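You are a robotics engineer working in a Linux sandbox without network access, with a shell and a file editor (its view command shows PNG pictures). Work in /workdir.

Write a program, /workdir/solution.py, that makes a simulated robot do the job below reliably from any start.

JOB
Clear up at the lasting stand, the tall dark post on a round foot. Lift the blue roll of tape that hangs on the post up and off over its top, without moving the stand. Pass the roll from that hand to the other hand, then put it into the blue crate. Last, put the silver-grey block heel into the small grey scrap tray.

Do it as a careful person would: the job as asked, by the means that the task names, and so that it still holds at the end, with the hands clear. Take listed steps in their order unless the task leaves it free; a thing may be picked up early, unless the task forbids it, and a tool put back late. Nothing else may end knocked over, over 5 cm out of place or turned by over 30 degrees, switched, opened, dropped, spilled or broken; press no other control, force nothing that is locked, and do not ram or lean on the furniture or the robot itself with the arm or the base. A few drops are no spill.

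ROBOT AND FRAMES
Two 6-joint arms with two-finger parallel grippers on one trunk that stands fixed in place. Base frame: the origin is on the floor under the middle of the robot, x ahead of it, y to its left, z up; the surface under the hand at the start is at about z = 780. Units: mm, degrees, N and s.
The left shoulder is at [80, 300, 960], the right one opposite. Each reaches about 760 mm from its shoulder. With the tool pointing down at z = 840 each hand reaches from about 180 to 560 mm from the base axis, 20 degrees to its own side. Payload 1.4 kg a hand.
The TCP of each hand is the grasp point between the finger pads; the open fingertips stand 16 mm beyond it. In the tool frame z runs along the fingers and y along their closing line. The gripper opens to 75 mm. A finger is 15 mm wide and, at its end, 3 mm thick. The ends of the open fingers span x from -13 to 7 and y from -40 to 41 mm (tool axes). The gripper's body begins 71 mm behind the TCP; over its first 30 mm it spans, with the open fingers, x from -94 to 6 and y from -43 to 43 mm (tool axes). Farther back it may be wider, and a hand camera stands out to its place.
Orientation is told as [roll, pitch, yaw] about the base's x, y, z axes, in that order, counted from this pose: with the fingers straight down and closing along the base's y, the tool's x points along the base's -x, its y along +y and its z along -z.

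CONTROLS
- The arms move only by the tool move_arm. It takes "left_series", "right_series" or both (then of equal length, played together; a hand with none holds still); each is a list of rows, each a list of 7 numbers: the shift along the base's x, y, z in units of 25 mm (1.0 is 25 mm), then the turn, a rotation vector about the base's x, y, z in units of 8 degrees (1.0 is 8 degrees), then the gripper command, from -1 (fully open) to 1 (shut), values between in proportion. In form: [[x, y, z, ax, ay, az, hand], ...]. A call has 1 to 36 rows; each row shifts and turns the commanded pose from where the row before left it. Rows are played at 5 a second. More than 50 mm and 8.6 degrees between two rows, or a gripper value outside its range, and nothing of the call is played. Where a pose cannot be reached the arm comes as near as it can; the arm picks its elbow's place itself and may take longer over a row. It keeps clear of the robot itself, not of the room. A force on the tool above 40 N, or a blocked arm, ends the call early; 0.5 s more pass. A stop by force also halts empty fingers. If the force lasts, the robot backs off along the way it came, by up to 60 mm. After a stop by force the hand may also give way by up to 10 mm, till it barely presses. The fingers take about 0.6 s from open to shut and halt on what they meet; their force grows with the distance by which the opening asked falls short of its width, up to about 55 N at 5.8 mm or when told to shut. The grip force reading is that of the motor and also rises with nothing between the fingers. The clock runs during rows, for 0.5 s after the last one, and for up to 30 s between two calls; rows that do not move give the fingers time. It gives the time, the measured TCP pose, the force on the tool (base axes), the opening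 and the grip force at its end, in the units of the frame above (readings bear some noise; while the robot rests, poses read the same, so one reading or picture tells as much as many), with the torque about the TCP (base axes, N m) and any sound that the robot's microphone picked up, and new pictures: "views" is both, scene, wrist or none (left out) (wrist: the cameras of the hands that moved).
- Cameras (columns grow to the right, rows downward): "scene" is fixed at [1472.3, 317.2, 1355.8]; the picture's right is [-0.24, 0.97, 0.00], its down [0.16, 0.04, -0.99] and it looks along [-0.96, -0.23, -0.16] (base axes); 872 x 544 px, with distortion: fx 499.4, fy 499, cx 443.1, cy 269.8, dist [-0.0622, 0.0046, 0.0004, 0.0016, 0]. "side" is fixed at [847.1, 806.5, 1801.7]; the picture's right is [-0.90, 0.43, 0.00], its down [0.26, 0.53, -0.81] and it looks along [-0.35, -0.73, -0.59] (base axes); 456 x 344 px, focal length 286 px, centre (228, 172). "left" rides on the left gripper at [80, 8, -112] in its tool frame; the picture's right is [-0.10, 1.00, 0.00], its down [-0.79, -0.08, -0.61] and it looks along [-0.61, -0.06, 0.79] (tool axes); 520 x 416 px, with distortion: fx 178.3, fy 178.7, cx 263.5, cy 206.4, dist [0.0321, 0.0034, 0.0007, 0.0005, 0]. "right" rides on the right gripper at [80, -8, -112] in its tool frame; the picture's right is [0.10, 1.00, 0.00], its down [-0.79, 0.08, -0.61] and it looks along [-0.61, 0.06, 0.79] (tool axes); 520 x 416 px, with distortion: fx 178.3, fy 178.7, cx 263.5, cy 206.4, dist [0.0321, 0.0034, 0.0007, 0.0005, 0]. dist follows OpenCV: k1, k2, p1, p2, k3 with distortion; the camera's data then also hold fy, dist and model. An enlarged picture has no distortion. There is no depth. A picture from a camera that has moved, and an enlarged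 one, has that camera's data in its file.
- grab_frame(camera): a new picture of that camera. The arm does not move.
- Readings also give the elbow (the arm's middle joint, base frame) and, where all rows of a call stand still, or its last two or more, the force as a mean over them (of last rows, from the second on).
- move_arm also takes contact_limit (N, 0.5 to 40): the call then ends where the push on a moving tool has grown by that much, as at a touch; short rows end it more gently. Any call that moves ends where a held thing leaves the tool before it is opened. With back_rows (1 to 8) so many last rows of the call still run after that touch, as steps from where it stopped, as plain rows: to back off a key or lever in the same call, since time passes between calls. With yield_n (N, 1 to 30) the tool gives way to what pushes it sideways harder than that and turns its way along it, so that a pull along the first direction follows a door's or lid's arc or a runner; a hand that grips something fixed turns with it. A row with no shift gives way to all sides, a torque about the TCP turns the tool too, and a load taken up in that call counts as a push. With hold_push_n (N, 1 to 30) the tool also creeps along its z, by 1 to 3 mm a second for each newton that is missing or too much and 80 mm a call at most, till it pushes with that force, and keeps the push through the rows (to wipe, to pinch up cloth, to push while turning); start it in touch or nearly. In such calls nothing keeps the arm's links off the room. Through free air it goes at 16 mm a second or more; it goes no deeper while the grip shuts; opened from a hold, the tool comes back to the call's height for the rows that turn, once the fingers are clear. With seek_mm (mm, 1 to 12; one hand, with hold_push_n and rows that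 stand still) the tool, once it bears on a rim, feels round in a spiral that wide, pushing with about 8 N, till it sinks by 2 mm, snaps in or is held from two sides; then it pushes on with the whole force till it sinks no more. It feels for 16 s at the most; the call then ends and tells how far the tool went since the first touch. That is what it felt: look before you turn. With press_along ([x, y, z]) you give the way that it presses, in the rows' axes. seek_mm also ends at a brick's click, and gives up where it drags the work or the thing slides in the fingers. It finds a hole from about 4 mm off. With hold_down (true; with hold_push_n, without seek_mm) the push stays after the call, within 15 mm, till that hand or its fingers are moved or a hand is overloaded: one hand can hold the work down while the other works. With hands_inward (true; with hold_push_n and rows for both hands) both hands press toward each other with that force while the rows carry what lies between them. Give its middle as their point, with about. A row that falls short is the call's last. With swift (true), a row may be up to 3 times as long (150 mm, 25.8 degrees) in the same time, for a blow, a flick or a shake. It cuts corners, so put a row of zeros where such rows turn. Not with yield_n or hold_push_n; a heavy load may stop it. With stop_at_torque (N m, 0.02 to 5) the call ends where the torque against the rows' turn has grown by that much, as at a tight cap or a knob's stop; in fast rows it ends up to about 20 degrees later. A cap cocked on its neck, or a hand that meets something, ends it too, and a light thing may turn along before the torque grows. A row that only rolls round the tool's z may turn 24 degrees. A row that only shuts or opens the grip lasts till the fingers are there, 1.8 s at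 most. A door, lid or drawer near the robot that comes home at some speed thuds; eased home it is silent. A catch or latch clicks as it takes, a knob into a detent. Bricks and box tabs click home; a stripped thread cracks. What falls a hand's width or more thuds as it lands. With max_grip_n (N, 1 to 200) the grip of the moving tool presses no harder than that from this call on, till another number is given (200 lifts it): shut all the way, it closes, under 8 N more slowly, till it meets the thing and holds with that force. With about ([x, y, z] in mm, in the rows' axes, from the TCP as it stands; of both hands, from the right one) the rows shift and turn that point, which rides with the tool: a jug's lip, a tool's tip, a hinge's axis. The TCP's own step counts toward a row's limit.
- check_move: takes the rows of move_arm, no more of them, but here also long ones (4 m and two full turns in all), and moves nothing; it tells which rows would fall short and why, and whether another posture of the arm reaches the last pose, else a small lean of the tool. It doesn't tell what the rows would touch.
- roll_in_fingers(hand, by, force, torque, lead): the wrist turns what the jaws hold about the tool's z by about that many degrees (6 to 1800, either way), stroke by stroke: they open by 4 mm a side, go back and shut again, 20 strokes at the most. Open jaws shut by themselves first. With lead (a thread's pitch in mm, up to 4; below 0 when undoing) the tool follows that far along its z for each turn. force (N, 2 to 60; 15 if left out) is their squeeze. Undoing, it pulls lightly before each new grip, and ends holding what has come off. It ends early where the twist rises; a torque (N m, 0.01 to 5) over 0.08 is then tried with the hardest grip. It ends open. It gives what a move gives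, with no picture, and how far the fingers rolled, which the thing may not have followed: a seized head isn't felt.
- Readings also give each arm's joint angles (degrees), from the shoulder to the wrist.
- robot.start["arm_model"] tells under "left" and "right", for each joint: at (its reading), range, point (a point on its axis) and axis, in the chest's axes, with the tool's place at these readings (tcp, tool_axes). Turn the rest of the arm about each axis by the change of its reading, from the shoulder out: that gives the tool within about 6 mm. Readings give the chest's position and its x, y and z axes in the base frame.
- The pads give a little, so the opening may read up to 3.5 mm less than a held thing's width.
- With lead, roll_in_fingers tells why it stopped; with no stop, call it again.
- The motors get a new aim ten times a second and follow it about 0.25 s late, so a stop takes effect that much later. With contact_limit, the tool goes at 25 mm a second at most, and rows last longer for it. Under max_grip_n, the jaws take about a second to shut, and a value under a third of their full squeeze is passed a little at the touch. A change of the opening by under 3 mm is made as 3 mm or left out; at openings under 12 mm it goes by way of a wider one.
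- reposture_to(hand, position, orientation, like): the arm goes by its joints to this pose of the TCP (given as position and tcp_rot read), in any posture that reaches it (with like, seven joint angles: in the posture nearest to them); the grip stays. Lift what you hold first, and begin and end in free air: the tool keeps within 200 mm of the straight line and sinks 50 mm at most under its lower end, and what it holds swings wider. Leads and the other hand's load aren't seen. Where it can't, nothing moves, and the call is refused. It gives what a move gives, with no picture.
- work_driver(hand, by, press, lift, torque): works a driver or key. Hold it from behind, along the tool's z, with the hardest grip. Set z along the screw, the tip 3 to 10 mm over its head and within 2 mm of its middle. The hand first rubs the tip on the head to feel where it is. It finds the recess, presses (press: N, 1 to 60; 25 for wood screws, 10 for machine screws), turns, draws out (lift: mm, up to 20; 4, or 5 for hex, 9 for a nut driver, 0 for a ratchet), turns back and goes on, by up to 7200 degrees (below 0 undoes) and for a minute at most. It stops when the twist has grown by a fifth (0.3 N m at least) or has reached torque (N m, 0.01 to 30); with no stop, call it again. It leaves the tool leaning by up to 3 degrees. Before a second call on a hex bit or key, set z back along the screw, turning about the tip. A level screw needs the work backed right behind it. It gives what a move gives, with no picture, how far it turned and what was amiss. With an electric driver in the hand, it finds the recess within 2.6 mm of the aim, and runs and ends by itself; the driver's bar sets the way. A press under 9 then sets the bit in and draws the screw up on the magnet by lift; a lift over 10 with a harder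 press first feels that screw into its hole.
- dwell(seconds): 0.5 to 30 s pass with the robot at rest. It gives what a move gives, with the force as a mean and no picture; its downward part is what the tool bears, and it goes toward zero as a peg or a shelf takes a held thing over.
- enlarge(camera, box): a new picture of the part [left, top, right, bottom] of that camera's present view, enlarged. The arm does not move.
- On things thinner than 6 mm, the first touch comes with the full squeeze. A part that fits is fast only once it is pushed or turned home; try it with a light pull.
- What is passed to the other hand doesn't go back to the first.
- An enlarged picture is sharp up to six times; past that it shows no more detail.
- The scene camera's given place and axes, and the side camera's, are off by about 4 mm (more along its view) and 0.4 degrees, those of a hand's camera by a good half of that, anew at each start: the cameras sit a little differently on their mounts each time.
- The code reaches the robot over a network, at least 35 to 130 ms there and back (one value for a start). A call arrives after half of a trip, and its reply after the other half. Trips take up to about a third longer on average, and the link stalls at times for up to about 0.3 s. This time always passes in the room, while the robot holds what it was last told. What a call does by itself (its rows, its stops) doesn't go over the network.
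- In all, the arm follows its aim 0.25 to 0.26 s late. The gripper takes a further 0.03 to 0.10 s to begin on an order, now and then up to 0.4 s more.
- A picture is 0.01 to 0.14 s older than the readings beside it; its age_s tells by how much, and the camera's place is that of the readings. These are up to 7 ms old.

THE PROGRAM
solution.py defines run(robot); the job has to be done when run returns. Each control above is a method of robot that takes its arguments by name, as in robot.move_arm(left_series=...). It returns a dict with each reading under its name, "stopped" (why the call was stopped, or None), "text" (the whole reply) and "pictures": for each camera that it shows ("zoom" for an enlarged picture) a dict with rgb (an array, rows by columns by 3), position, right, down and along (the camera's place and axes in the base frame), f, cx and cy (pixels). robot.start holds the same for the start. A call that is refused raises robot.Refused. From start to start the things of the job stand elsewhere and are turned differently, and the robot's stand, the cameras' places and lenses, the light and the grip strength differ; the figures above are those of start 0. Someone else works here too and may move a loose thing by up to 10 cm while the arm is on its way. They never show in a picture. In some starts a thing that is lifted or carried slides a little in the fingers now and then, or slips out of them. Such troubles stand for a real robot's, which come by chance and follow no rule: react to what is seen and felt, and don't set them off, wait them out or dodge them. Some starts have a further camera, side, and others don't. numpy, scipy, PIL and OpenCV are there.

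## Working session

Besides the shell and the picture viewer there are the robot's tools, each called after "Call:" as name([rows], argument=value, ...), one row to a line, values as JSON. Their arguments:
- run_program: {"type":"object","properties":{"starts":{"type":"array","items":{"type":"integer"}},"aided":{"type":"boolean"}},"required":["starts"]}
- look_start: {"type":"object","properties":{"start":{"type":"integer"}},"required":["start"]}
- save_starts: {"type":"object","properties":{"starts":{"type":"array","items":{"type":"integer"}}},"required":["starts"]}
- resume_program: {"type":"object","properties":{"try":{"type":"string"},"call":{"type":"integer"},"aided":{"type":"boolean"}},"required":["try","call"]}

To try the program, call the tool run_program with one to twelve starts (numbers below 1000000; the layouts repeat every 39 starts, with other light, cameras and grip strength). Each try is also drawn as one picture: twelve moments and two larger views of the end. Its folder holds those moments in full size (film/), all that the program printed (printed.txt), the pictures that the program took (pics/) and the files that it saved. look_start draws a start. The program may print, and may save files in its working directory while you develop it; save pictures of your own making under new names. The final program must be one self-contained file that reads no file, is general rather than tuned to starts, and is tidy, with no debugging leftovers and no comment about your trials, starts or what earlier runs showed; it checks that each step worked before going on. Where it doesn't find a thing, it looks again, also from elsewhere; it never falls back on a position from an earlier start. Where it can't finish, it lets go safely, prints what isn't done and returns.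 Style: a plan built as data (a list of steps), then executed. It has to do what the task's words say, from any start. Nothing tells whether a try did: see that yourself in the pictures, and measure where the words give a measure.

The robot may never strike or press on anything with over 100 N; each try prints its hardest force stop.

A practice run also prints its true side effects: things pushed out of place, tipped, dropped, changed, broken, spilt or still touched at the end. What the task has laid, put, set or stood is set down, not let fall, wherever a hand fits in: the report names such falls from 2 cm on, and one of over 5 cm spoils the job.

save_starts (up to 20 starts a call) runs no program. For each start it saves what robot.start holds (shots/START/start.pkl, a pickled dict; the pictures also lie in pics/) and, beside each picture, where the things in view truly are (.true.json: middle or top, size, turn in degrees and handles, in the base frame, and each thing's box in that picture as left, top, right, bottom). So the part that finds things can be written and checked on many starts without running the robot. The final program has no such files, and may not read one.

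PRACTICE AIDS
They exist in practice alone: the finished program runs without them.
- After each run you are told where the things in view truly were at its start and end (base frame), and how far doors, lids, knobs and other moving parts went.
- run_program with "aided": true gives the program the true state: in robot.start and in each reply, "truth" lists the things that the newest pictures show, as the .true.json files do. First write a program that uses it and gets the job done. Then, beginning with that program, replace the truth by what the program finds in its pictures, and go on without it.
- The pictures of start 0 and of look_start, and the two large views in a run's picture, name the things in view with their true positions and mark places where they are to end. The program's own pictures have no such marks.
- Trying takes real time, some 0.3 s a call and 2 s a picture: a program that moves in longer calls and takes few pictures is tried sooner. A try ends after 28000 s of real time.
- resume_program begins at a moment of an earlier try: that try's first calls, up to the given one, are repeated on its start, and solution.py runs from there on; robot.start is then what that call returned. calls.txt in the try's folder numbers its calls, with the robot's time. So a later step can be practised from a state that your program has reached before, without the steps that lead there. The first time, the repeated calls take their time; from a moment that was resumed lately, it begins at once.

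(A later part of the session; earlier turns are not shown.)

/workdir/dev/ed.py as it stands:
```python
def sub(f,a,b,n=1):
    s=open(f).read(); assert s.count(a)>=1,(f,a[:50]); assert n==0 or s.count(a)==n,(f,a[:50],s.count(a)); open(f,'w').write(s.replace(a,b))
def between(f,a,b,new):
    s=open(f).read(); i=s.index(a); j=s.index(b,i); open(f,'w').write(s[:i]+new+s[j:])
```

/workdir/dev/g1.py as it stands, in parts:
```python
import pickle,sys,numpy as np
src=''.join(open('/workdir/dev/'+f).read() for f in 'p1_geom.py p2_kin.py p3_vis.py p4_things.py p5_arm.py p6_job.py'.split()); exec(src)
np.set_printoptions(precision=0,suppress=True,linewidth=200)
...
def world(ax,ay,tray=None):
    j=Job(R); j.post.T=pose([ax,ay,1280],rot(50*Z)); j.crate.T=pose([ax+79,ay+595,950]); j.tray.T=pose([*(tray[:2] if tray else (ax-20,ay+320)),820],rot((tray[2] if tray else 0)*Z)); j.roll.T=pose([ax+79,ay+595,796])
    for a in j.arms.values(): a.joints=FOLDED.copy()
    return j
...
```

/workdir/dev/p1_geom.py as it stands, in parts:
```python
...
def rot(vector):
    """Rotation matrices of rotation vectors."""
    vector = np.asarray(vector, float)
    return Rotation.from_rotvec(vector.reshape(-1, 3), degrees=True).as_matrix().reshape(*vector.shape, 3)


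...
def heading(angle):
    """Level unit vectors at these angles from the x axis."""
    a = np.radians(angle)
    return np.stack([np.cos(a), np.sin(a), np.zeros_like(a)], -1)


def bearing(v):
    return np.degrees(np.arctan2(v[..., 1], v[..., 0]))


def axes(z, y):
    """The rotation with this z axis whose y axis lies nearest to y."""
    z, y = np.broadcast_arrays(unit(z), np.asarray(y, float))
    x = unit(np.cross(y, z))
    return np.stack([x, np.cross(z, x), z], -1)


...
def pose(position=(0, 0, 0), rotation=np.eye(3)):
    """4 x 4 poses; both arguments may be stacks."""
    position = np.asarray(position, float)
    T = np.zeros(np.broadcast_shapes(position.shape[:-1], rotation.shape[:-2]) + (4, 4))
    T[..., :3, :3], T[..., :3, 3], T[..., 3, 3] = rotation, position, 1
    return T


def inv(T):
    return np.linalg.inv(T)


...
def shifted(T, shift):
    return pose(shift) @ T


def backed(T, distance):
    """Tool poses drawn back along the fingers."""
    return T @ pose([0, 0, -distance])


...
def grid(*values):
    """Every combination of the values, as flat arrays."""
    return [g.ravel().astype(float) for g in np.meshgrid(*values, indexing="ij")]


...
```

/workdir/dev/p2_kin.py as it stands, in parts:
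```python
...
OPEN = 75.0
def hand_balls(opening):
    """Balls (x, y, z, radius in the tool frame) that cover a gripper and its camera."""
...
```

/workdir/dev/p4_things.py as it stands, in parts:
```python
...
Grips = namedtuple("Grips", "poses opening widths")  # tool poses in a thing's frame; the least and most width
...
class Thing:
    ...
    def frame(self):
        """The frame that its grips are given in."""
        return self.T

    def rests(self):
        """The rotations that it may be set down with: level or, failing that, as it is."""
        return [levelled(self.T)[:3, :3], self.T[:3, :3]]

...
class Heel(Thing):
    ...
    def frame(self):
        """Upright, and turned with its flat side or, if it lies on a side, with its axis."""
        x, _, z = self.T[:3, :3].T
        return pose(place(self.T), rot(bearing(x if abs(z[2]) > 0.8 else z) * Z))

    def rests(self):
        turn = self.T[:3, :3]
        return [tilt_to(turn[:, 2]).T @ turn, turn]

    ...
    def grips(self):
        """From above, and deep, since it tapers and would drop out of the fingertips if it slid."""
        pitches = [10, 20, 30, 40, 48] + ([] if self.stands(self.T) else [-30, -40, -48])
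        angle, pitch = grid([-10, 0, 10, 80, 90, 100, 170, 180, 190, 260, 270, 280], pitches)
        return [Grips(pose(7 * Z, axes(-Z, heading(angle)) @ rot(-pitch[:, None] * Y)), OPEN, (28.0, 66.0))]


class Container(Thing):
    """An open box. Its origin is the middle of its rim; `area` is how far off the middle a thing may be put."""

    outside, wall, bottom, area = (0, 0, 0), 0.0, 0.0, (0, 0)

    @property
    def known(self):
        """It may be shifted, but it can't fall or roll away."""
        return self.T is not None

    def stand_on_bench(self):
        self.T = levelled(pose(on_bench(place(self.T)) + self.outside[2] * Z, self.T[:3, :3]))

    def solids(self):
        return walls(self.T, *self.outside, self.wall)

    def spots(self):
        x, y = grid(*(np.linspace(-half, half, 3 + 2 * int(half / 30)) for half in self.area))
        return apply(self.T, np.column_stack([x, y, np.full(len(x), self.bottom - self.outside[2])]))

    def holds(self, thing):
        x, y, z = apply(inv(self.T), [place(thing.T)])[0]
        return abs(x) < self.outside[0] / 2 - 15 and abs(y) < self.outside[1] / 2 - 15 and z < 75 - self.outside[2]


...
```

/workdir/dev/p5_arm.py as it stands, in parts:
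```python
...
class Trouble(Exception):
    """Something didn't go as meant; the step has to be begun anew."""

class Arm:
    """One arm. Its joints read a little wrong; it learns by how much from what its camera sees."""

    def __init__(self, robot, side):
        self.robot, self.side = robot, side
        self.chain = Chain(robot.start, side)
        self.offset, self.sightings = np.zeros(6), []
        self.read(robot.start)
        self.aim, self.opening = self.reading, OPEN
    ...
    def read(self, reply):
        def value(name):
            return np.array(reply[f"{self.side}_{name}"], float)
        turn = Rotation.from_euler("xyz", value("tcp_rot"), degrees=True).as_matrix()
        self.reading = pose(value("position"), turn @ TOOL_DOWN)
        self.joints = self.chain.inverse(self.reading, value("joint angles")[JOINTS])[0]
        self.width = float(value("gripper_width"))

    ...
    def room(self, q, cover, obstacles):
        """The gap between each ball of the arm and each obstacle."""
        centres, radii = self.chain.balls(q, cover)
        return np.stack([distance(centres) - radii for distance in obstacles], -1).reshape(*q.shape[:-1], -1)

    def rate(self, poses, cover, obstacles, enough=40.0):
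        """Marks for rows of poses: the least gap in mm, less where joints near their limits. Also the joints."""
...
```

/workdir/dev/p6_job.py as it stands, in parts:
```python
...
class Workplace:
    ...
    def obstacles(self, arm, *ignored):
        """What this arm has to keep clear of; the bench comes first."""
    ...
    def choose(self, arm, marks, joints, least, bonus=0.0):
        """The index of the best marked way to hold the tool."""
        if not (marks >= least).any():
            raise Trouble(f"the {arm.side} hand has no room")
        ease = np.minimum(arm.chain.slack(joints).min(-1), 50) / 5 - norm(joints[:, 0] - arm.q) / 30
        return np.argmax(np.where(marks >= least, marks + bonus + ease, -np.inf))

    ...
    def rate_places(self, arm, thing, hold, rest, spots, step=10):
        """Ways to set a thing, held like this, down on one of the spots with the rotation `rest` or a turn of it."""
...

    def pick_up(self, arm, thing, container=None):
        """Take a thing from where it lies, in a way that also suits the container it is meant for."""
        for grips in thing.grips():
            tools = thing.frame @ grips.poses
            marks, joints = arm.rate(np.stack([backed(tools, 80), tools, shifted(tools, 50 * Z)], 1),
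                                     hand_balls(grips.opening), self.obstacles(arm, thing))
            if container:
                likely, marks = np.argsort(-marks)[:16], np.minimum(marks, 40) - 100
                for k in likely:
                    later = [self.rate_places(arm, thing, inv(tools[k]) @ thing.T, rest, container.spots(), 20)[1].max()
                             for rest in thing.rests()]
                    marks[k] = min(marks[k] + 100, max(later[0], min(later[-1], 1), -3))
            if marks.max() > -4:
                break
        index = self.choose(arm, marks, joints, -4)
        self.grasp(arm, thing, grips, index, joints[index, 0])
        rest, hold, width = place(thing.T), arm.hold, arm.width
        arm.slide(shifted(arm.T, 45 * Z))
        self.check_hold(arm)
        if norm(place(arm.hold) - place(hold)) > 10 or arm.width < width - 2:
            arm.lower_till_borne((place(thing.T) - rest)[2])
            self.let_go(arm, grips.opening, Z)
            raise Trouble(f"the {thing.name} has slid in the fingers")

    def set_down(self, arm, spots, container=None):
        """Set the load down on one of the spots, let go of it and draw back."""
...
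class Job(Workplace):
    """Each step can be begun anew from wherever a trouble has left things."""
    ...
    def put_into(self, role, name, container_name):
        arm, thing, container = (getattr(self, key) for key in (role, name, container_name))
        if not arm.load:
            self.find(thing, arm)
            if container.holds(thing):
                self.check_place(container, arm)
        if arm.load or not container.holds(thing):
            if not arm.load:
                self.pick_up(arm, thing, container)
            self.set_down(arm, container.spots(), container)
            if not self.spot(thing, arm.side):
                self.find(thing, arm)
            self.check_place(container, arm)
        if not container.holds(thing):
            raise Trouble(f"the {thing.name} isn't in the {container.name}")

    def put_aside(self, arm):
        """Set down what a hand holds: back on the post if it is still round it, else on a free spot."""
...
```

```bash
cd /workdir/dev; python3 - <<'E'
from ed import *
between('p4_things.py','''        """From above, and deep, since it tapers''','''class Container(Thing):''','''        """From above, and deep, since it tapers and would drop out of the fingertips if it slid; best square on."""
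        kinds, any_pitch = [], [-48, -35, -20, -10, 0, 10, 20, 30, 40, 48, 56]
        for skews, pitches in (([-10, 0, 10], [10, 20, 30, 40, 48]), (range(-24, 25, 12), any_pitch),
                               (range(-40, 41, 10), any_pitch)):
            side, skew, pitch = grid(range(0, 360, 90), skews, pitches)
            tools = pose(7 * Z, axes(-Z, heading(side + skew)) @ rot(-pitch[:, None] * Y))
            kinds.append(Grips(tools, OPEN, (28.0, 66.0)))
        return kinds


''')
between('p6_job.py','''    def pick_up(self, arm, thing, container=None):''','''        self.grasp(arm, thing, grips, index, joints[index, 0])
        rest, hold''','''    def rate_grips(self, arm, thing, grips, container):
        """Marks for grips on a thing, by the room where it lies and in the container that it is meant for."""
        tools = thing.frame @ grips.poses
        marks, joints = arm.rate(np.stack([backed(tools, 80), tools, shifted(tools, 50 * Z)], 1),
                                 hand_balls(grips.opening), self.obstacles(arm, thing))
        if container:
            here, marks = marks, np.full(len(marks), -np.inf)
            for k in np.argsort(self.rng.uniform(0, 3, len(here)) - here)[:24]:
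                level, as_it_is = (self.rate_places(arm, thing, inv(tools[k]) @ thing.T, rest, container.spots(), 20)[1]
                                   for rest in thing.rests())
                marks[k] = min(here[k], max(level.max(), min(as_it_is.max(), 1), -3))
        return marks, joints

    def pick_up(self, arm, thing, container=None):
        """Take a thing from where it lies; a later kind of grip is used only where it has clearly more room."""
        options = []
        for grips in thing.grips():
            marks, joints = self.rate_grips(arm, thing, grips, container)
            options.append((marks.max() - 3 * len(options), grips, marks, joints))
            if marks.max() >= 8:
                break
        _, grips, marks, joints = max(options, key=lambda option: option[0])
        index = self.choose(arm, marks, joints, max(min(marks.max() - 3, 8), -10))
''')
sub('p5_arm.py','''class Arm:''','''class Cramped(Trouble):
    """The hand has no room for what it is to do."""


class Arm:''')
sub('p6_job.py','''            raise Trouble(f"the {arm.side} hand has no room")''','''            raise Cramped(f"the {arm.side} hand has no room")''')
sub('p6_job.py','''            self.set_down(arm, container.spots(), container)
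''','''            try:
                self.set_down(arm, container.spots(), container)
            except Cramped:
                self.put_aside(arm)  # so as to take it another way
                raise
''')
E
cat > g3.py <<'E'
exec(open('g1.py').read().split("if __name__")[0])
import time
class Stop(Exception): pass
def grasp(s,arm,th,grips,i,q,**k):
    T=th.frame@grips.poses[i]; m,_=arm.rate(np.stack([backed(T,80),T,shifted(T,50*Z)])[None],hand_balls(75),s.obstacles(arm,th))
    l=s.rate_places(arm,th,inv(T)@th.T,th.rests()[0],s.tray.spots())[1].max()
    sk=(bearing(grips.poses[i][:3,1])+45)%90-45
    raise Stop('%d:%3d/%3d s%3d p%3d'%({60:1,220:2}.get(len(grips.poses),3),m[0],max(l,-99),sk,np.degrees(np.arcsin(-T[2,0]))))
Job.grasp=grasp
for ax,ay,tr in [(511,-445,(387,-126,-88)),(611,-395,(588,-71,-164)),(561,-245,(501,64,-145)),(511,-345,(561,-28,-106))]:
    j=world(ax,ay,tr); arm=j.arms['right']; o=[]; t=time.process_time()
    for dx,dy in [(-18,109),(32,72),(60,52),(30,52),(0,55),(-50,35),(75,90)]:
        j.heel.T=pose([ax+dx,ay+dy,816],rot(-32*Z))
        try: j.pick_up(arm,j.heel,j.tray)
        except (Stop,Trouble) as e: o.append(str(e)[-20:])
    print(ax,ay,' | '.join(o),'%.0fs'%(time.process_time()-t))
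E
OMP_NUM_THREADS=1 python3 g3.py
```

```text
511 -445 1: 17/ 14 s 10 p 39 | 2: 12/  9 s-24 p 55 | 3: 13/  9 s 40 p 55 | 3: 13/  9 s 40 p 55 | 2: 13/  9 s-24 p 55 | 1: 15/ 14 s 10 p 39 | 1: 17/ 15 s 10 p 29 25s
611 -395 1: 19/ 10 s 10 p 47 | 3: 13/  8 s-30 p 55 | 2: -7/  7 s-24 p 55 | 3:  1/  8 s-30 p 55 | 3: 12/ 10 s-30 p 47 | 1: 19/ 10 s 10 p 47 | 1: 19/ 10 s 10 p 47 29s
561 -245 1: 19/ 11 s 10 p 47 | 2:  1/  3 s-12 p 55 | 2: -5/ -9 s-24 p-47 | 2:  3/ -5 s-24 p-34 | 3: 12/ 11 s-30 p 47 | 1: 19/ 11 s 10 p 47 | 1: 19/ 11 s 10 p 47 28s
511 -345 1: 17/ 13 s 10 p 39 | 2: 12/  9 s-24 p 55 | 3:  4/  9 s-40 p 55 | 3:  7/  9 s-40 p 55 | 2: 13/  9 s-24 p 55 | 1: 15/ 13 s 10 p 39 | 1: 17/ 14 s 10 p 29 25s
```

```bash
cd /workdir/dev; ls; cat build.sh; wc -l p*.py hooks.py; awk 'length>120' p*.py | head
```

```text
arm0.py
arm1.py
base.py
build.sh
cal.pkl
cal0.py
cal1.py
cal2.py
cal3.py
cal4.py
e1.py
e2.py
e3.py
ed.py
g1.py
g2.py
g3.py
hooks.py
k1.py
k2.py
m0.txt
m1.txt
mock.py
old1
old2
old3
ov.py
p1_geom.py
p2_kin.py
p3_vis.py
p4_things.py
p5_arm.py
p6_job.py
ringfit.py
ringobs.pkl
sm.py
t1.py
t10.py
t11.py
t12.py
t13.py
t14.py
t15.py
t16.py
t17.py
t18.py
t19.py
t2.py
t20.py
t21.py
t22.py
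t23.py
t24.py
t25.py
t26.py
t27.py
t28.py
t29.py
t3.py
t30.py
t31.py
t32.py
t4.py
t5.py
t6.py
t7.py
t8.py
t9.py
util.py
#!/bin/bash
cd /workdir/dev
cat p1_geom.py p2_kin.py p3_vis.py p4_things.py p5_arm.py p6_job.py > ../solution.py
if [ "$1" != final ]; then echo "MODE='$1'; WHERE='$2'" >> ../solution.py; cat hooks.py >> ../solution.py; fi
python3 -m py_compile ../solution.py && wc -l ../solution.py
  160 p1_geom.py
  129 p2_kin.py
  272 p3_vis.py
  254 p4_things.py
  186 p5_arm.py
  586 p6_job.py
  110 hooks.py
 1697 total
```

```bash
cd /workdir/dev; cat p6_job.py
```

```text
# ---------------------------------------------------------------- the robot at the bench

GAZE = unit([-0.16, 0, 1])  # the middle of what a hand's camera sees past the fingers, in the tool frame
TRUNK = [box(pose([0, 0, 860]), [100, 400, 45]), tube(pose(), 45, 900, 1600)]
UNSEEN = box(pose([1420, 0, 1000]), [1000, 2000, 1000])  # shunned till the stand and the crate are found


class Workplace:
    """The arms, the cameras and the things, with ways to find, take and put down a thing."""

    def __init__(self, robot):
        self.robot, self.rng = robot, np.random.default_rng(0)
        self.arms = {side: Arm(robot, side) for side in ("left", "right")}
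        self.things = self.post, self.roll, self.crate, self.heel, self.tray = Post(), Roll(), Crate(), Heel(), Tray()
        self.cameras = {name: Camera(picture) for name, picture in robot.start["pictures"].items()}
        self.fixed = [name for name in ("scene", "side") if name in self.cameras]
        self.bench = on_bench([550.0, 0.0])  # the middle of the work

    def obstacles(self, arm, *ignored):
        """What this arm has to keep clear of; the bench comes first."""
        found = [box(pose([1000, 0, BENCH_HEIGHT - 500]), [850, 2000, 500]), *TRUNK]
        if self.post.T is None or self.crate.T is None:
            found.append(UNSEEN)
        for other in self.arms.values():
            if other is not arm and other not in ignored:
                found.append(cluster(*other.chain.balls(other.q, hand_balls(other.width))))
        for thing in self.things:
            if thing.known and thing is not arm.load and thing not in ignored:
                found += thing.solids()
        return found

    def travel(self, arm, joints, margin=40.0):
        arm.travel(joints, self.obstacles(arm), self.rng, margin)

    def choose(self, arm, marks, joints, least, bonus=0.0):
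        """The index of the best marked way to hold the tool."""
        if not (marks >= least).any():
            raise Cramped(f"the {arm.side} hand has no room")
        ease = np.minimum(arm.chain.slack(joints).min(-1), 50) / 5 - norm(joints[:, 0] - arm.q) / 30
        return np.argmax(np.where(marks >= least, marks + bonus + ease, -np.inf))

    # ------------------------------------------------------------ seeing

    def view(self, name, middle=None, size=None):
        """A new picture; enlarged to `size` mm round a point if that is given and in view."""
        camera, arm, window = self.cameras[name], self.arms.get(name), None
        if arm:
            camera.T = arm.T @ arm.mount
        if size:
            pixel, whole = camera.project(middle), np.array([camera.width, camera.height])
            half = camera.f * size / max((middle - camera.eye) @ camera.T[:3, 2], 1) * whole / camera.height
            if camera.shows(pixel) and half[1] < camera.height / 2:
                corner = np.clip(pixel - half, 0, whole - 2 * half)
                window = [int(v) for v in (*corner, *(corner + 2 * half))]
        if window:
            view = View(self.robot.enlarge(camera=name, box=window)["pictures"]["zoom"])
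        else:
            view = View(self.robot.grab_frame(camera=name)["pictures"][name])
        if arm:
            view.T = arm.T @ inv(arm.reading) @ view.T
        return view

    def sight(self, thing, name, T, least):
        """The fit of a thing near this pose if it has the least score, else None."""
        fit = thing.refine(self.view(name, place(T), thing.size), T)
        return fit if fit.score >= least else None

    def search(self, thing, name):
        """Fits of a thing anywhere in a camera's view; a small one is checked in an enlarged picture."""
        for rough in thing.candidates(self.view(name), self.bench)[:4]:
            if rough.score > 0.6 * thing.good:
                fit = self.sight(thing, name, rough.T, thing.good) if thing.size else rough
                if fit and fit.score >= thing.good and thing.can_be(fit.T):
                    yield fit

    def spot(self, thing, name):
        """Look for a thing with one camera, first where it was. Returns the fit, or None."""
        fit = (thing.known and self.sight(thing, name, thing.T, thing.fair)) or next(self.search(thing, name), None)
        if fit:
            thing.T, thing.astray = fit.T, False
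            if isinstance(thing, Container) and name in self.fixed:
                thing.stand_on_bench()
        return fit

    def look_at(self, arm, target, distances, elevations, margin=45.0, unlike=()):
        """Bring a hand's camera to where it sees a point freely, if possible along a new ray. Returns the ray."""
        n, uniform = 1500, self.rng.uniform
        azimuth, elevation = bearing(target - arm.chain.base) + uniform(-80, 80, n), uniform(*elevations, n)
        across = heading(azimuth + 90)
        turn = rot(elevation[:, None] * across) @ axes(heading(azimuth), across) @ rot(uniform(-110, 110, (n, 1)) * Z)
        rays = turn @ GAZE
        eyes = target - rays * uniform(*distances, (n, 1))
        obstacles = self.obstacles(arm)
        marks, joints = arm.rate(pose(eyes - turn @ place(arm.mount), turn)[:, None], arm.cover(), obstacles, margin)
        line = target + (eyes - target)[:, None] * np.linspace(0.35, 1, 15)[:, None]
        hidden = np.min([distance(line).min(-1) for distance in obstacles if distance is not UNSEEN], 0)
        bonus = np.minimum(hidden, 50) + sum(30 * np.minimum(norm(rays - ray), 0.8) for ray in unlike)
        best = self.choose(arm, marks, joints, margin / 2, bonus - norm(joints[:, 0] - arm.q) / 10)
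        self.travel(arm, joints[best, 0], margin)
        return rays[best]

    def find(self, thing, arm):
        """Get a close and central look at a thing with a hand's camera, searching from several places."""
        last = [] if thing.T is None else [on_bench(place(thing.T))]
        haunts = cycle([*last, self.bench, on_bench(place(self.post.T)), place(self.crate.T)])
        rays, lead = [], thing.known
        for attempt in range(10):
            if not lead and attempt % 3 == 0:
                lead = any(self.spot(thing, name) for name in self.fixed)
            if lead:
                target, distances = place(thing.T), thing.distances
            else:
                target, distances = next(haunts) + attempt * self.rng.uniform(-15, 15, 3) * [1, 1, 0], (330, 480)
            elevations = (35, 75) if target[2] < BENCH_HEIGHT + 250 else (0, 35)
            rays.append(self.look_at(arm, target, distances, elevations, unlike=rays[-2:]))
            fit = self.spot(thing, arm.side)
            if fit and lead and norm(place(thing.T) - target) < 70:
                return fit
            lead, thing.astray = bool(fit), not fit and thing.T is not None
        raise Trouble(f"the {thing.name} isn't found")

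    def check_hold(self, arm):
        """See whether the load has slid or turned between the pads. Returns the picture."""
        thing, tool = arm.load, arm.T
        view = self.view(arm.side, place(thing.T), thing.size)

        def fit_from(T):
            return view.fit(thing.shape, T, (8, 3, 8, 5, 10, 5), 4, tool[:3, :3])
        fit = fit_from(thing.T)
        if fit.score < 0.75:
            slid = [shifted(tool @ pose(rotation=rot(turn * Y)) @ arm.hold, -drop * Z)
                    for drop, turn in zip(*grid([0, 8, 16], [0, -14, 14]))]
            other = best_of(map(fit_from, [*slid, thing.refine(view, thing.T).T]))
            if other.score > fit.score + 0.05 and norm(place(other.T) - place(fit.T)) < 45:
                fit = other
        if fit.score >= thing.fair:
            thing.T, arm.hold = fit.T, inv(tool) @ fit.T
        return view

    def check_place(self, container, arm):
        """Look whether a container is still where it was, if need be from elsewhere. Returns its shift."""
        before, cameras = place(container.T), [arm.side, *self.fixed]
        if not any(self.spot(container, name) for name in (cameras if container.size else cameras[1:] + cameras[:1])):
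            self.find(container, arm)
        return place(container.T) - before

    # ------------------------------------------------------------ handling

    def grasp(self, arm, thing, grips, index, joints, leeway=30):
        """Go to one of a thing's grips, looking again on the way, and shut the fingers."""
        def nearest_grip(near, allowed):
            tools = thing.frame @ grips.poses
            misses = distance_of_poses(near, tools)
            if misses.min() > allowed:
                raise Trouble(f"the {thing.name} isn't where it was")
            return tools[misses.argmin()]

        target, way = thing.frame @ grips.poses[index], []
        arm.set_opening(grips.opening)
        self.travel(arm, joints)
        try:
            for stations, allowed in (((65, 48, 35), leeway), ((22, 10, 0), 10)):
                way.append(arm.T)
                if not self.spot(thing, arm.side):
                    raise Trouble(f"the {thing.name} isn't seen before the hand")
                target = nearest_grip(target, allowed)
                for station in stations:
                    arm.slide(backed(target, station))
                arm.settle(backed(target, station), within=4)
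            arm.set_opening(0)
            if not grips.widths[0] <= arm.width <= grips.widths[1]:
                raise Trouble(f"the fingers didn't close on the {thing.name}")
            if fit := self.sight(thing, arm.side, thing.T, thing.good):
                thing.T = fit.T
                nearest_grip(arm.T, 20)
        except Trouble:
            arm.set_opening(grips.opening)
            for T in reversed(way):
                arm.slide(T)
            raise
        arm.load, arm.hold, arm.widths = thing, inv(arm.T) @ thing.T, grips.widths

    def let_go(self, arm, opening, way=None):
        """Open the fingers and draw them off this way, or else back along themselves."""
        arm.load, start = None, arm.T
        arm.set_opening(opening)
        for station in (14, 32, 60):
            arm.slide(backed(start, station) if way is None else shifted(start, station * way))

    def regroup(self):
        """Feel what the hands still hold; one that has lost its load is drawn back and opened."""
        for arm in self.arms.values():
            with suppress(Trouble):
                arm.send([])
            if arm.opening == 0 and not arm.load:
                with suppress(Trouble):
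                    tools = np.array([shifted(backed(arm.T, back), up * Z)
                                      for back, up in ((60, 0), (45, 30), (15, 45))])
                    marks, joints = arm.rate(tools[:, None], arm.cover(), self.obstacles(arm), 20)
                    arm.slide(tools[self.choose(arm, marks, joints, 0, [10, 5, 0])])
                arm.set_opening(OPEN)

    def rate_places(self, arm, thing, hold, rest, spots, step=10):
        """Ways to set a thing, held like this, down on one of the spots with the rotation `rest` or a turn of it."""
        k, yaw = grid(range(len(spots)), np.arange(0, 360, step))
        height = -(thing.shape.grid @ rest[2]).min()
        tools = pose(spots[k.astype(int)] + height * Z, rot(yaw[:, None] * Z) @ rest) @ inv(hold)
        obstacles = self.obstacles(arm, thing)
        hand = hand_balls(min(arm.width + 14, OPEN))
        opened, joints = arm.rate(np.stack([shifted(tools, 60 * Z), tools], 1), hand, obstacles[1:], 45)
        carried = arm.room(joints[:, 1], arm.cover(arm.width, thing, hold), obstacles[1:]).min(-1)
        over_bench = arm.room(joints[:, 1], hand[hand[:, 2] < -30], obstacles[:1]).min(-1)
        marks = np.min([opened, carried, 1.5 * over_bench], 0)
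        return tools, marks, joints, -norm(spots[k.astype(int)] - spots.mean(0)) / 12

    def rate_grips(self, arm, thing, grips, container):
        """Marks for grips on a thing, by the room where it lies and in the container that it is meant for."""
        tools = thing.frame @ grips.poses
        marks, joints = arm.rate(np.stack([backed(tools, 80), tools, shifted(tools, 50 * Z)], 1),
                                 hand_balls(grips.opening), self.obstacles(arm, thing))
        if container:
            here, marks = marks, np.full(len(marks), -np.inf)
            for k in np.argsort(self.rng.uniform(0, 3, len(here)) - here)[:24]:
                level, as_it_is = (self.rate_places(arm, thing, inv(tools[k]) @ thing.T, rest, container.spots(), 20)[1]
                                   for rest in thing.rests())
                marks[k] = min(here[k], max(level.max(), min(as_it_is.max(), 1), -3))
        return marks, joints

    def pick_up(self, arm, thing, container=None):
        """Take a thing from where it lies; a later kind of grip is used only where it has clearly more room."""
        options = []
        for grips in thing.grips():
            marks, joints = self.rate_grips(arm, thing, grips, container)
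            options.append((marks.max() - 3 * len(options), grips, marks, joints))
            if marks.max() >= 8:
                break
        _, grips, marks, joints = max(options, key=lambda option: option[0])
        index = self.choose(arm, marks, joints, max(min(marks.max() - 3, 8), -10))
        self.grasp(arm, thing, grips, index, joints[index, 0])
        rest, hold, width = place(thing.T), arm.hold, arm.width
        arm.slide(shifted(arm.T, 45 * Z))
        self.check_hold(arm)
        if norm(place(arm.hold) - place(hold)) > 10 or arm.width < width - 2:
            arm.lower_till_borne((place(thing.T) - rest)[2])
            self.let_go(arm, grips.opening, Z)
            raise Trouble(f"the {thing.name} has slid in the fingers")

    def set_down(self, arm, spots, container=None):
        """Set the load down on one of the spots, let go of it and draw back."""
        thing = arm.load
        self.check_hold(arm)
        options = []
        for rest, lean in product(thing.rests(), (0, 8, -8, 16, -16)):
            rest = rot(lean * unit(np.cross(Z, arm.T[:3, 2]))) @ rest
            tools, marks, joints, bonus = self.rate_places(arm, thing, arm.hold, rest, spots)
            options.append((tools, marks, joints, bonus - 5 * len(options)))
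            if marks.max() >= 10:
                break
        tools, marks, joints, bonus = map(np.concatenate, zip(*options))
        best = self.choose(arm, marks, joints, 2, bonus)
        goal = tools[best] @ arm.hold
        self.travel(arm, joints[best, 0])
        self.check_hold(arm)
        if distance_of_poses(tools[best], goal @ inv(arm.hold)) > 10:
            raise Trouble(f"the {thing.name} has slid in the fingers")
        shift = self.check_place(container, arm) if container else np.zeros(3)
        if norm(shift) > 25:
            raise Trouble(f"the {container.name} isn't where it was")
        if norm(arm.q - joints[best, 0]) > 10:
            self.travel(arm, joints[best, 0])
        target = shifted(goal, shift) @ inv(arm.hold)
        for height in (42, 28, 18):
< truncated lines 273-299 >
...and how surely. A container stands level on the bench."""
        shift, lean = (7, 1.0) if name in self.fixed else (40, 5.0)
        if isinstance(thing, Container):
            thing.stand_on_bench()
            self.anchors[thing] = Anchor(thing.T, np.array([shift, shift, 5, 0.2, 0.2, 0.2]))
        else:
            self.anchors[thing] = Anchor(thing.T, np.array([shift] * 3 + [lean] * 3))

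    def survey_with(self, name):
        if self.crate.T is None and self.spot(self.crate, name):
            self.anchor(self.crate, name)
        for roll in self.search(self.roll, name) if self.post.T is None else ():
            if Roll.hangs(roll.T) and self.sight(self.post, name, Post.under(roll.T), Post.good):
                self.roll.T, self.post.T = roll.T, Post.under(roll.T)
                self.anchor(self.roll, name)
                break
        return self.crate.T is not None and self.post.T is not None

    def survey(self):
        if not any(self.survey_with(name) for name in self.fixed):
            for height, y, side in ((400, -300, "right"), (120, 300, "left"), (400, 300, "left"), (120, -300, "right")):
                target = self.bench + [0, y, height] + self.rng.uniform(-60, 60, 3)
                self.look_at(self.arms[side], target, (350, 650), (-10, 50))
                found = self.survey_with(side)
                self.travel(self.arms[side], FOLDED)
                if found:
                    break
            else:
                raise Trouble("the crate, or the roll on its post, isn't found")
        self.bench = on_bench((place(self.post.T) + place(self.crate.T)) / 2)
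        sides = ("right", "left") if place(self.post.T)[1] < place(self.crate.T)[1] else ("left", "right")
        self.giver, self.taker = (self.arms[side] for side in sides)

    def calibrate(self, role, name, looks):
        """Let an arm learn its errors by looking at a thing from some directions."""
        arm, thing, rays = getattr(self, role), getattr(self, name), []
        where = (thing.distances, (25, 80)) if thing is self.crate else ((260, 360), (-5, 35))
        for _ in range(looks + 3):
            rays.append(self.look_at(arm, place(self.anchors[thing].T), *where, margin=70, unlike=rays[-1:]))
            for camera in self.fixed[:1] if thing is self.crate else ():
                if self.spot(thing, camera) and norm(place(thing.T) - place(self.anchors[thing].T)) > 25:
                    self.anchor(thing, camera)
            fit = self.spot(thing, arm.side)
            if fit and norm(place(fit.T) - place(self.anchors[thing].T)) < 80:
                thing.T = arm.learn(self.anchors[thing], fit)
                looks -= 1
                if not looks:
                    return
        raise Trouble(f"the {arm.side} hand doesn't see the {thing.name}")

    def calibrate_by_load(self, role):
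        """Let an arm learn its errors from where a fixed camera sees what it holds."""
        arm = getattr(self, role)
        for name in self.fixed if arm.load else ():
            self.check_hold(arm)
            fit = self.sight(arm.load, name, arm.load.T, arm.load.good)
            if fit and norm(place(fit.T) - place(arm.load.T)) < 60:
                arm.load.T = arm.learn(Anchor(fit.T, np.array([5, 5, 5, 10, 10, 10])), Fit(arm.load.T, 1, np.eye(6)))
                return

    def fold(self, role):
        self.travel(getattr(self, role), FOLDED)

    def over_post(self, hold, turn, height, tilt):
        """Tool poses that hold the roll, level and turned like this, round the post's axis; the hand's side dips."""
        fingers = (turn @ inv(hold)[..., :3, :3])[..., 2]
        return pose(place(self.post.T) + height * Z, rot(tilt * unit(np.cross(fingers, Z))) @ turn) @ inv(hold)

    def place_post(self):
        """The roll shows where the post is as long as it hangs as it did at first."""
        if Roll.hangs(self.roll.T):
            self.post.T = Post.under(self.roll.T)

    def take_hanging_roll(self):
        arm, roll = self.giver, self.roll
        roll.T = pose(place(roll.T), tilt_to(upward(roll.T)))
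        self.place_post()
        grips = roll.by_faces()
        hanging = roll.T @ grips.poses
        lifted = [self.over_post(inv(grips.poses), np.eye(3), *stage) for stage in ((-8, 0), *self.LIFT[1::2])]
        marks, joints = arm.rate(np.stack([backed(hanging, 90), hanging, *lifted], 1),
                                 hand_balls(grips.opening), self.obstacles(arm, roll))
        index = self.choose(arm, marks, joints, 0)
        self.grasp(arm, roll, grips, index, joints[index, 0])
        self.place_post()

    def centre_on_post(self):
        """See how the roll sits in the fingers, and how far to the side the post is."""
        view, post = self.check_hold(self.giver), self.post
        fit = post.refine(view, post.T)
        if fit.score >= post.good:
            side = unit(np.cross(Z, place(post.T) - view.eye))
            post.T = shifted(post.T, side * np.clip((place(fit.T) - place(post.T)) @ side, -6, 6))

    def slide_on_post(self, target, pace):
        """Move the roll; if the post holds it back sideways, give way and reckon with the post lying that way."""
        arm = self.giver
        arm.slide(target, pace)
        lag = gap(arm.reading, arm.aim)[:3] * [1, 1, 0]
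        if norm(lag) > 10:
            self.post.T = shifted(self.post.T, -2 * lag)
            arm.send(glide(arm.aim, shifted(arm.aim, -lag)))
            raise Trouble("the roll catches on the post")

    def unthread(self):
        """Swing the roll level about its high side, then lift it over the cap and the pin."""
        arm, roll, post = self.giver, self.roll, self.post
        self.centre_on_post()
        tilt, first = rotvec(tilt_to(upward(roll.T))), place(roll.T) - place(post.T)
        last = np.array([0, 0, max(first[2], -8)])
        for share in (0.15, 0.35, 0.55, 0.78, 1.0):
            rise = 1 - np.sinc(norm(tilt) * (1 - share) / 180) * (1 - share) / np.sinc(norm(tilt) / 180)
            middle = place(post.T) + first + (last - first) * [share, share, rise]
            self.slide_on_post(pose(middle, rot(tilt * (1 - share)) @ levelled(roll.T)[:3, :3]) @ inv(arm.hold), 5)
            if share in (0.55, 1.0):
                self.centre_on_post()
        turn = levelled(roll.T)[:3, :3]
        for height, dip in self.LIFT:
            if height > last[2]:
                self.slide_on_post(self.over_post(arm.hold, turn, height, dip), 7)

    def lift_off(self):
        """Get the roll into the first hand and clear of the post, wherever it is by now."""
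        arm, roll = self.giver, self.roll
        if not arm.load:
            if not roll.known or not self.post.threads(roll):
                self.find(roll, arm)
            if self.post.threads(roll):
                self.take_hanging_roll()
            else:
                self.pick_up(arm, roll)
        if self.post.threads(roll):
            self.unthread()
        self.check_hold(arm)
        if self.post.threads(roll):
            raise Trouble("the roll is still round the post")

    def crate_grips(self):
        """Grips on the roll that lean so that the second hand can lay it in the crate."""
        kinds = [self.roll.by_wall([pitch], [side]) for pitch in (20, 28, 35, 42, 47) for side in (1, -1)]
        marks = [self.rate_places(self.taker, self.roll, inv(kind.poses[0]), np.eye(3), self.crate.spots(), 20)[1].max()
                 for kind in kinds]
        fitting = [kind.poses for kind, mark in zip(kinds, marks) if mark >= min(25, max(marks) - 5)]
        return kinds[0]._replace(poses=np.concatenate(fitting))

    def off_giver(self, grips):
        """Those of the grips that keep off the first hand."""
        first, second = hand_balls(55), hand_balls(grips.opening)
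        distance = cluster(apply(inv(self.giver.hold), first[:, :3]), first[:, 3])
        apart = np.min([(distance(apply(backed(grips.poses, back), second[:, :3])) - second[:, 3]).min(-1)
                        for back in (0, 40, 80)], 0)
        return grips._replace(poses=grips.poses[apart >= min(20, apart.max() - 3)])

    def meeting_place(self, grips):
        """Joints for the first arm that offer the roll, low over the bench and level if that can be."""
        giver, taker, n = self.giver, self.taker, 4000
        low, high = self.bench + [-150, -220, 110], self.bench + [40, 220, 350]
        turns = rot(self.rng.normal(0, 1, (n, 3)) * self.rng.choice([0, 15, 90], (n, 1)))
        rolls = pose(self.rng.uniform(low, high, (n, 3)),
                     turns @ rot(self.rng.uniform(-180, 180, (n, 1)) * Z) @ levelled(self.roll.T)[:3, :3])
        for scatter in (1.0, 0.6, 0.3, 0.0):
            marks, offering = giver.rate((rolls @ inv(giver.hold))[:, None], giver.cover(),
                                         self.obstacles(giver, taker))
            which = self.rng.choice(np.argsort(-marks)[:max((marks > 5).sum(), 1)], 3000)
            rolls, marks, offering = rolls[which], marks[which], offering[which]
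            tools = rolls @ grips.poses[self.rng.integers(len(grips.poses), size=len(which))]
            taking, joints = taker.rate(np.stack([backed(tools, 80), tools], 1), hand_balls(grips.opening),
                                        self.obstacles(taker, giver, self.roll))
            between = taker.room(joints[:, 1], hand_balls(grips.opening),
                                 [cluster(*giver.chain.balls(offering[:, 0], hand_balls(55)))]).min(-1)
            marks = np.min([marks, taking, between + 20], 0)
            bonus = -norm((place(rolls) - self.bench) * [1, 0.5, 1]) / 20 - 20 * norm(rolls[:, :2, 2])
            if not scatter:
                return offering[self.choose(giver, marks, offering, 10, bonus), 0]
            parents = rolls[np.argsort(-marks - bonus)[:20]].repeat(20, 0)
            rolls = moved(parents, scatter * self.rng.normal(0, [25, 25, 25, 6, 6, 12], (len(parents), 6)))
            rolls[:, :3, 3] = np.clip(place(rolls), low, high)

    def offer_and_take(self):
        giver, taker, roll = self.giver, self.taker, self.roll
        grips = self.crate_grips()
        self.travel(giver, self.meeting_place(self.off_giver(grips)))
        self.check_hold(giver)
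        grips = self.off_giver(grips)
        tools = roll.T @ grips.poses
        marks, joints = taker.rate(np.stack([backed(tools, 80), tools], 1), hand_balls(grips.opening),
                                   self.obstacles(taker, roll))
        index = self.choose(taker, marks, joints, 3)
        self.grasp(taker, roll, grips, index, joints[index, 0], leeway=48)

    def hand_over(self):
        """Pass the roll; from then on it is the second hand's, even if it has to be picked up again."""
        if self.passed:
            return
        if not self.taker.load:
            if norm(self.taker.q - FOLDED) > 15:
                self.fold("taker")
            if not self.giver.load:
                self.lift_off()
            self.offer_and_take()
        self.passed = True
        self.let_go(self.giver, 55)
        self.taker.send([])

    def find_tray(self):
        """Find the tray, and let the first arm learn the bench's height and level from it."""
        fit = self.find(self.tray, self.giver)
        self.anchor(self.tray, self.giver.side)
        self.tray.T = self.giver.learn(self.anchors[self.tray], fit)

    def put_into(self, role, name, container_name):
        arm, thing, container = (getattr(self, key) for key in (role, name, container_name))
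        if not arm.load:
            self.find(thing, arm)
            if container.holds(thing):
                self.check_place(container, arm)
        if arm.load or not container.holds(thing):
            if not arm.load:
                self.pick_up(arm, thing, container)
            try:
                self.set_down(arm, container.spots(), container)
            except Cramped:
                self.put_aside(arm)  # so as to take it another way
                raise
            if not self.spot(thing, arm.side):
                self.find(thing, arm)
            self.check_place(container, arm)
        if not container.holds(thing):
            raise Trouble(f"the {thing.name} isn't in the {container.name}")

    def put_aside(self, arm):
        """Set down what a hand holds: back on the post if it is still round it, else on a free spot."""
        if arm.load is self.roll and self.post.threads(self.roll):
            arm.lower_till_borne(max((place(self.roll.T) - place(self.anchors[self.roll].T))[2], 0))
            self.let_go(arm, 55)
        elif arm.load:
            for thing in (self.tray, self.heel):
                if not thing.known:
                    any(self.spot(thing, name) for name in self.fixed)
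            x, y = grid([-120, -60, 0], np.arange(-300, 301, 50))
            self.set_down(arm, self.bench + np.column_stack([x, y, 0 * x]))


Step = namedtuple("Step", "text action arguments")

PLAN = [
    Step("raise the hands", Job.raise_hands, ()),
    Step("find the stand, the roll and the crate", Job.survey, ()),
    Step("check the second arm by the crate", Job.calibrate, ("taker", "crate", 2)),
    Step("draw the second hand back", Job.fold, ("taker",)),
    Step("check the first arm by the crate", Job.calibrate, ("giver", "crate", 1)),
    Step("check the first arm by the roll", Job.calibrate, ("giver", "roll", 2)),
    Step("lift the roll off the post", Job.lift_off, ()),
    Step("pass the roll to the other hand", Job.hand_over, ()),
    Step("draw the first hand back", Job.fold, ("giver",)),
    Step("check the second arm by the roll", Job.calibrate_by_load, ("taker",)),
    Step("put the roll into the crate", Job.put_into, ("taker", "roll", "crate")),
    Step("take the second hand clear", Job.fold, ("taker",)),
    Step("find the tray", Job.find_tray, ()),
    Step("put the heel into the tray", Job.put_into, ("giver", "heel", "tray")),
    Step("take the first hand clear", Job.fold, ("giver",)),
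]
TRIES = 8


def carry_out(job, step, tries=TRIES):
    """Try a step till it works. Returns whether it did."""
    for _ in range(tries):
        try:
            step.action(job, *step.arguments)
            return True
        except (Trouble, job.robot.Refused, np.linalg.LinAlgError, cv2.error) as trouble:
            print(f"{step.text}: {trouble}")
            with suppress(Trouble, job.robot.Refused):
                job.regroup()
    return False


def run(robot):
    job = Job(robot)
    for index, step in enumerate(PLAN):
        if not carry_out(job, step):
            for arm in job.arms.values():
                carry_out(job, Step(f"free the {arm.side} hand", Job.put_aside, (arm,)), 3)
                carry_out(job, Step(f"take the {arm.side} hand clear", Job.travel, (arm, FOLDED)), 2)
            print("Not done:", "; ".join(left.text for left in PLAN[index:]))
            return
    print("Done: the roll is in the crate and the heel in the tray.")
```

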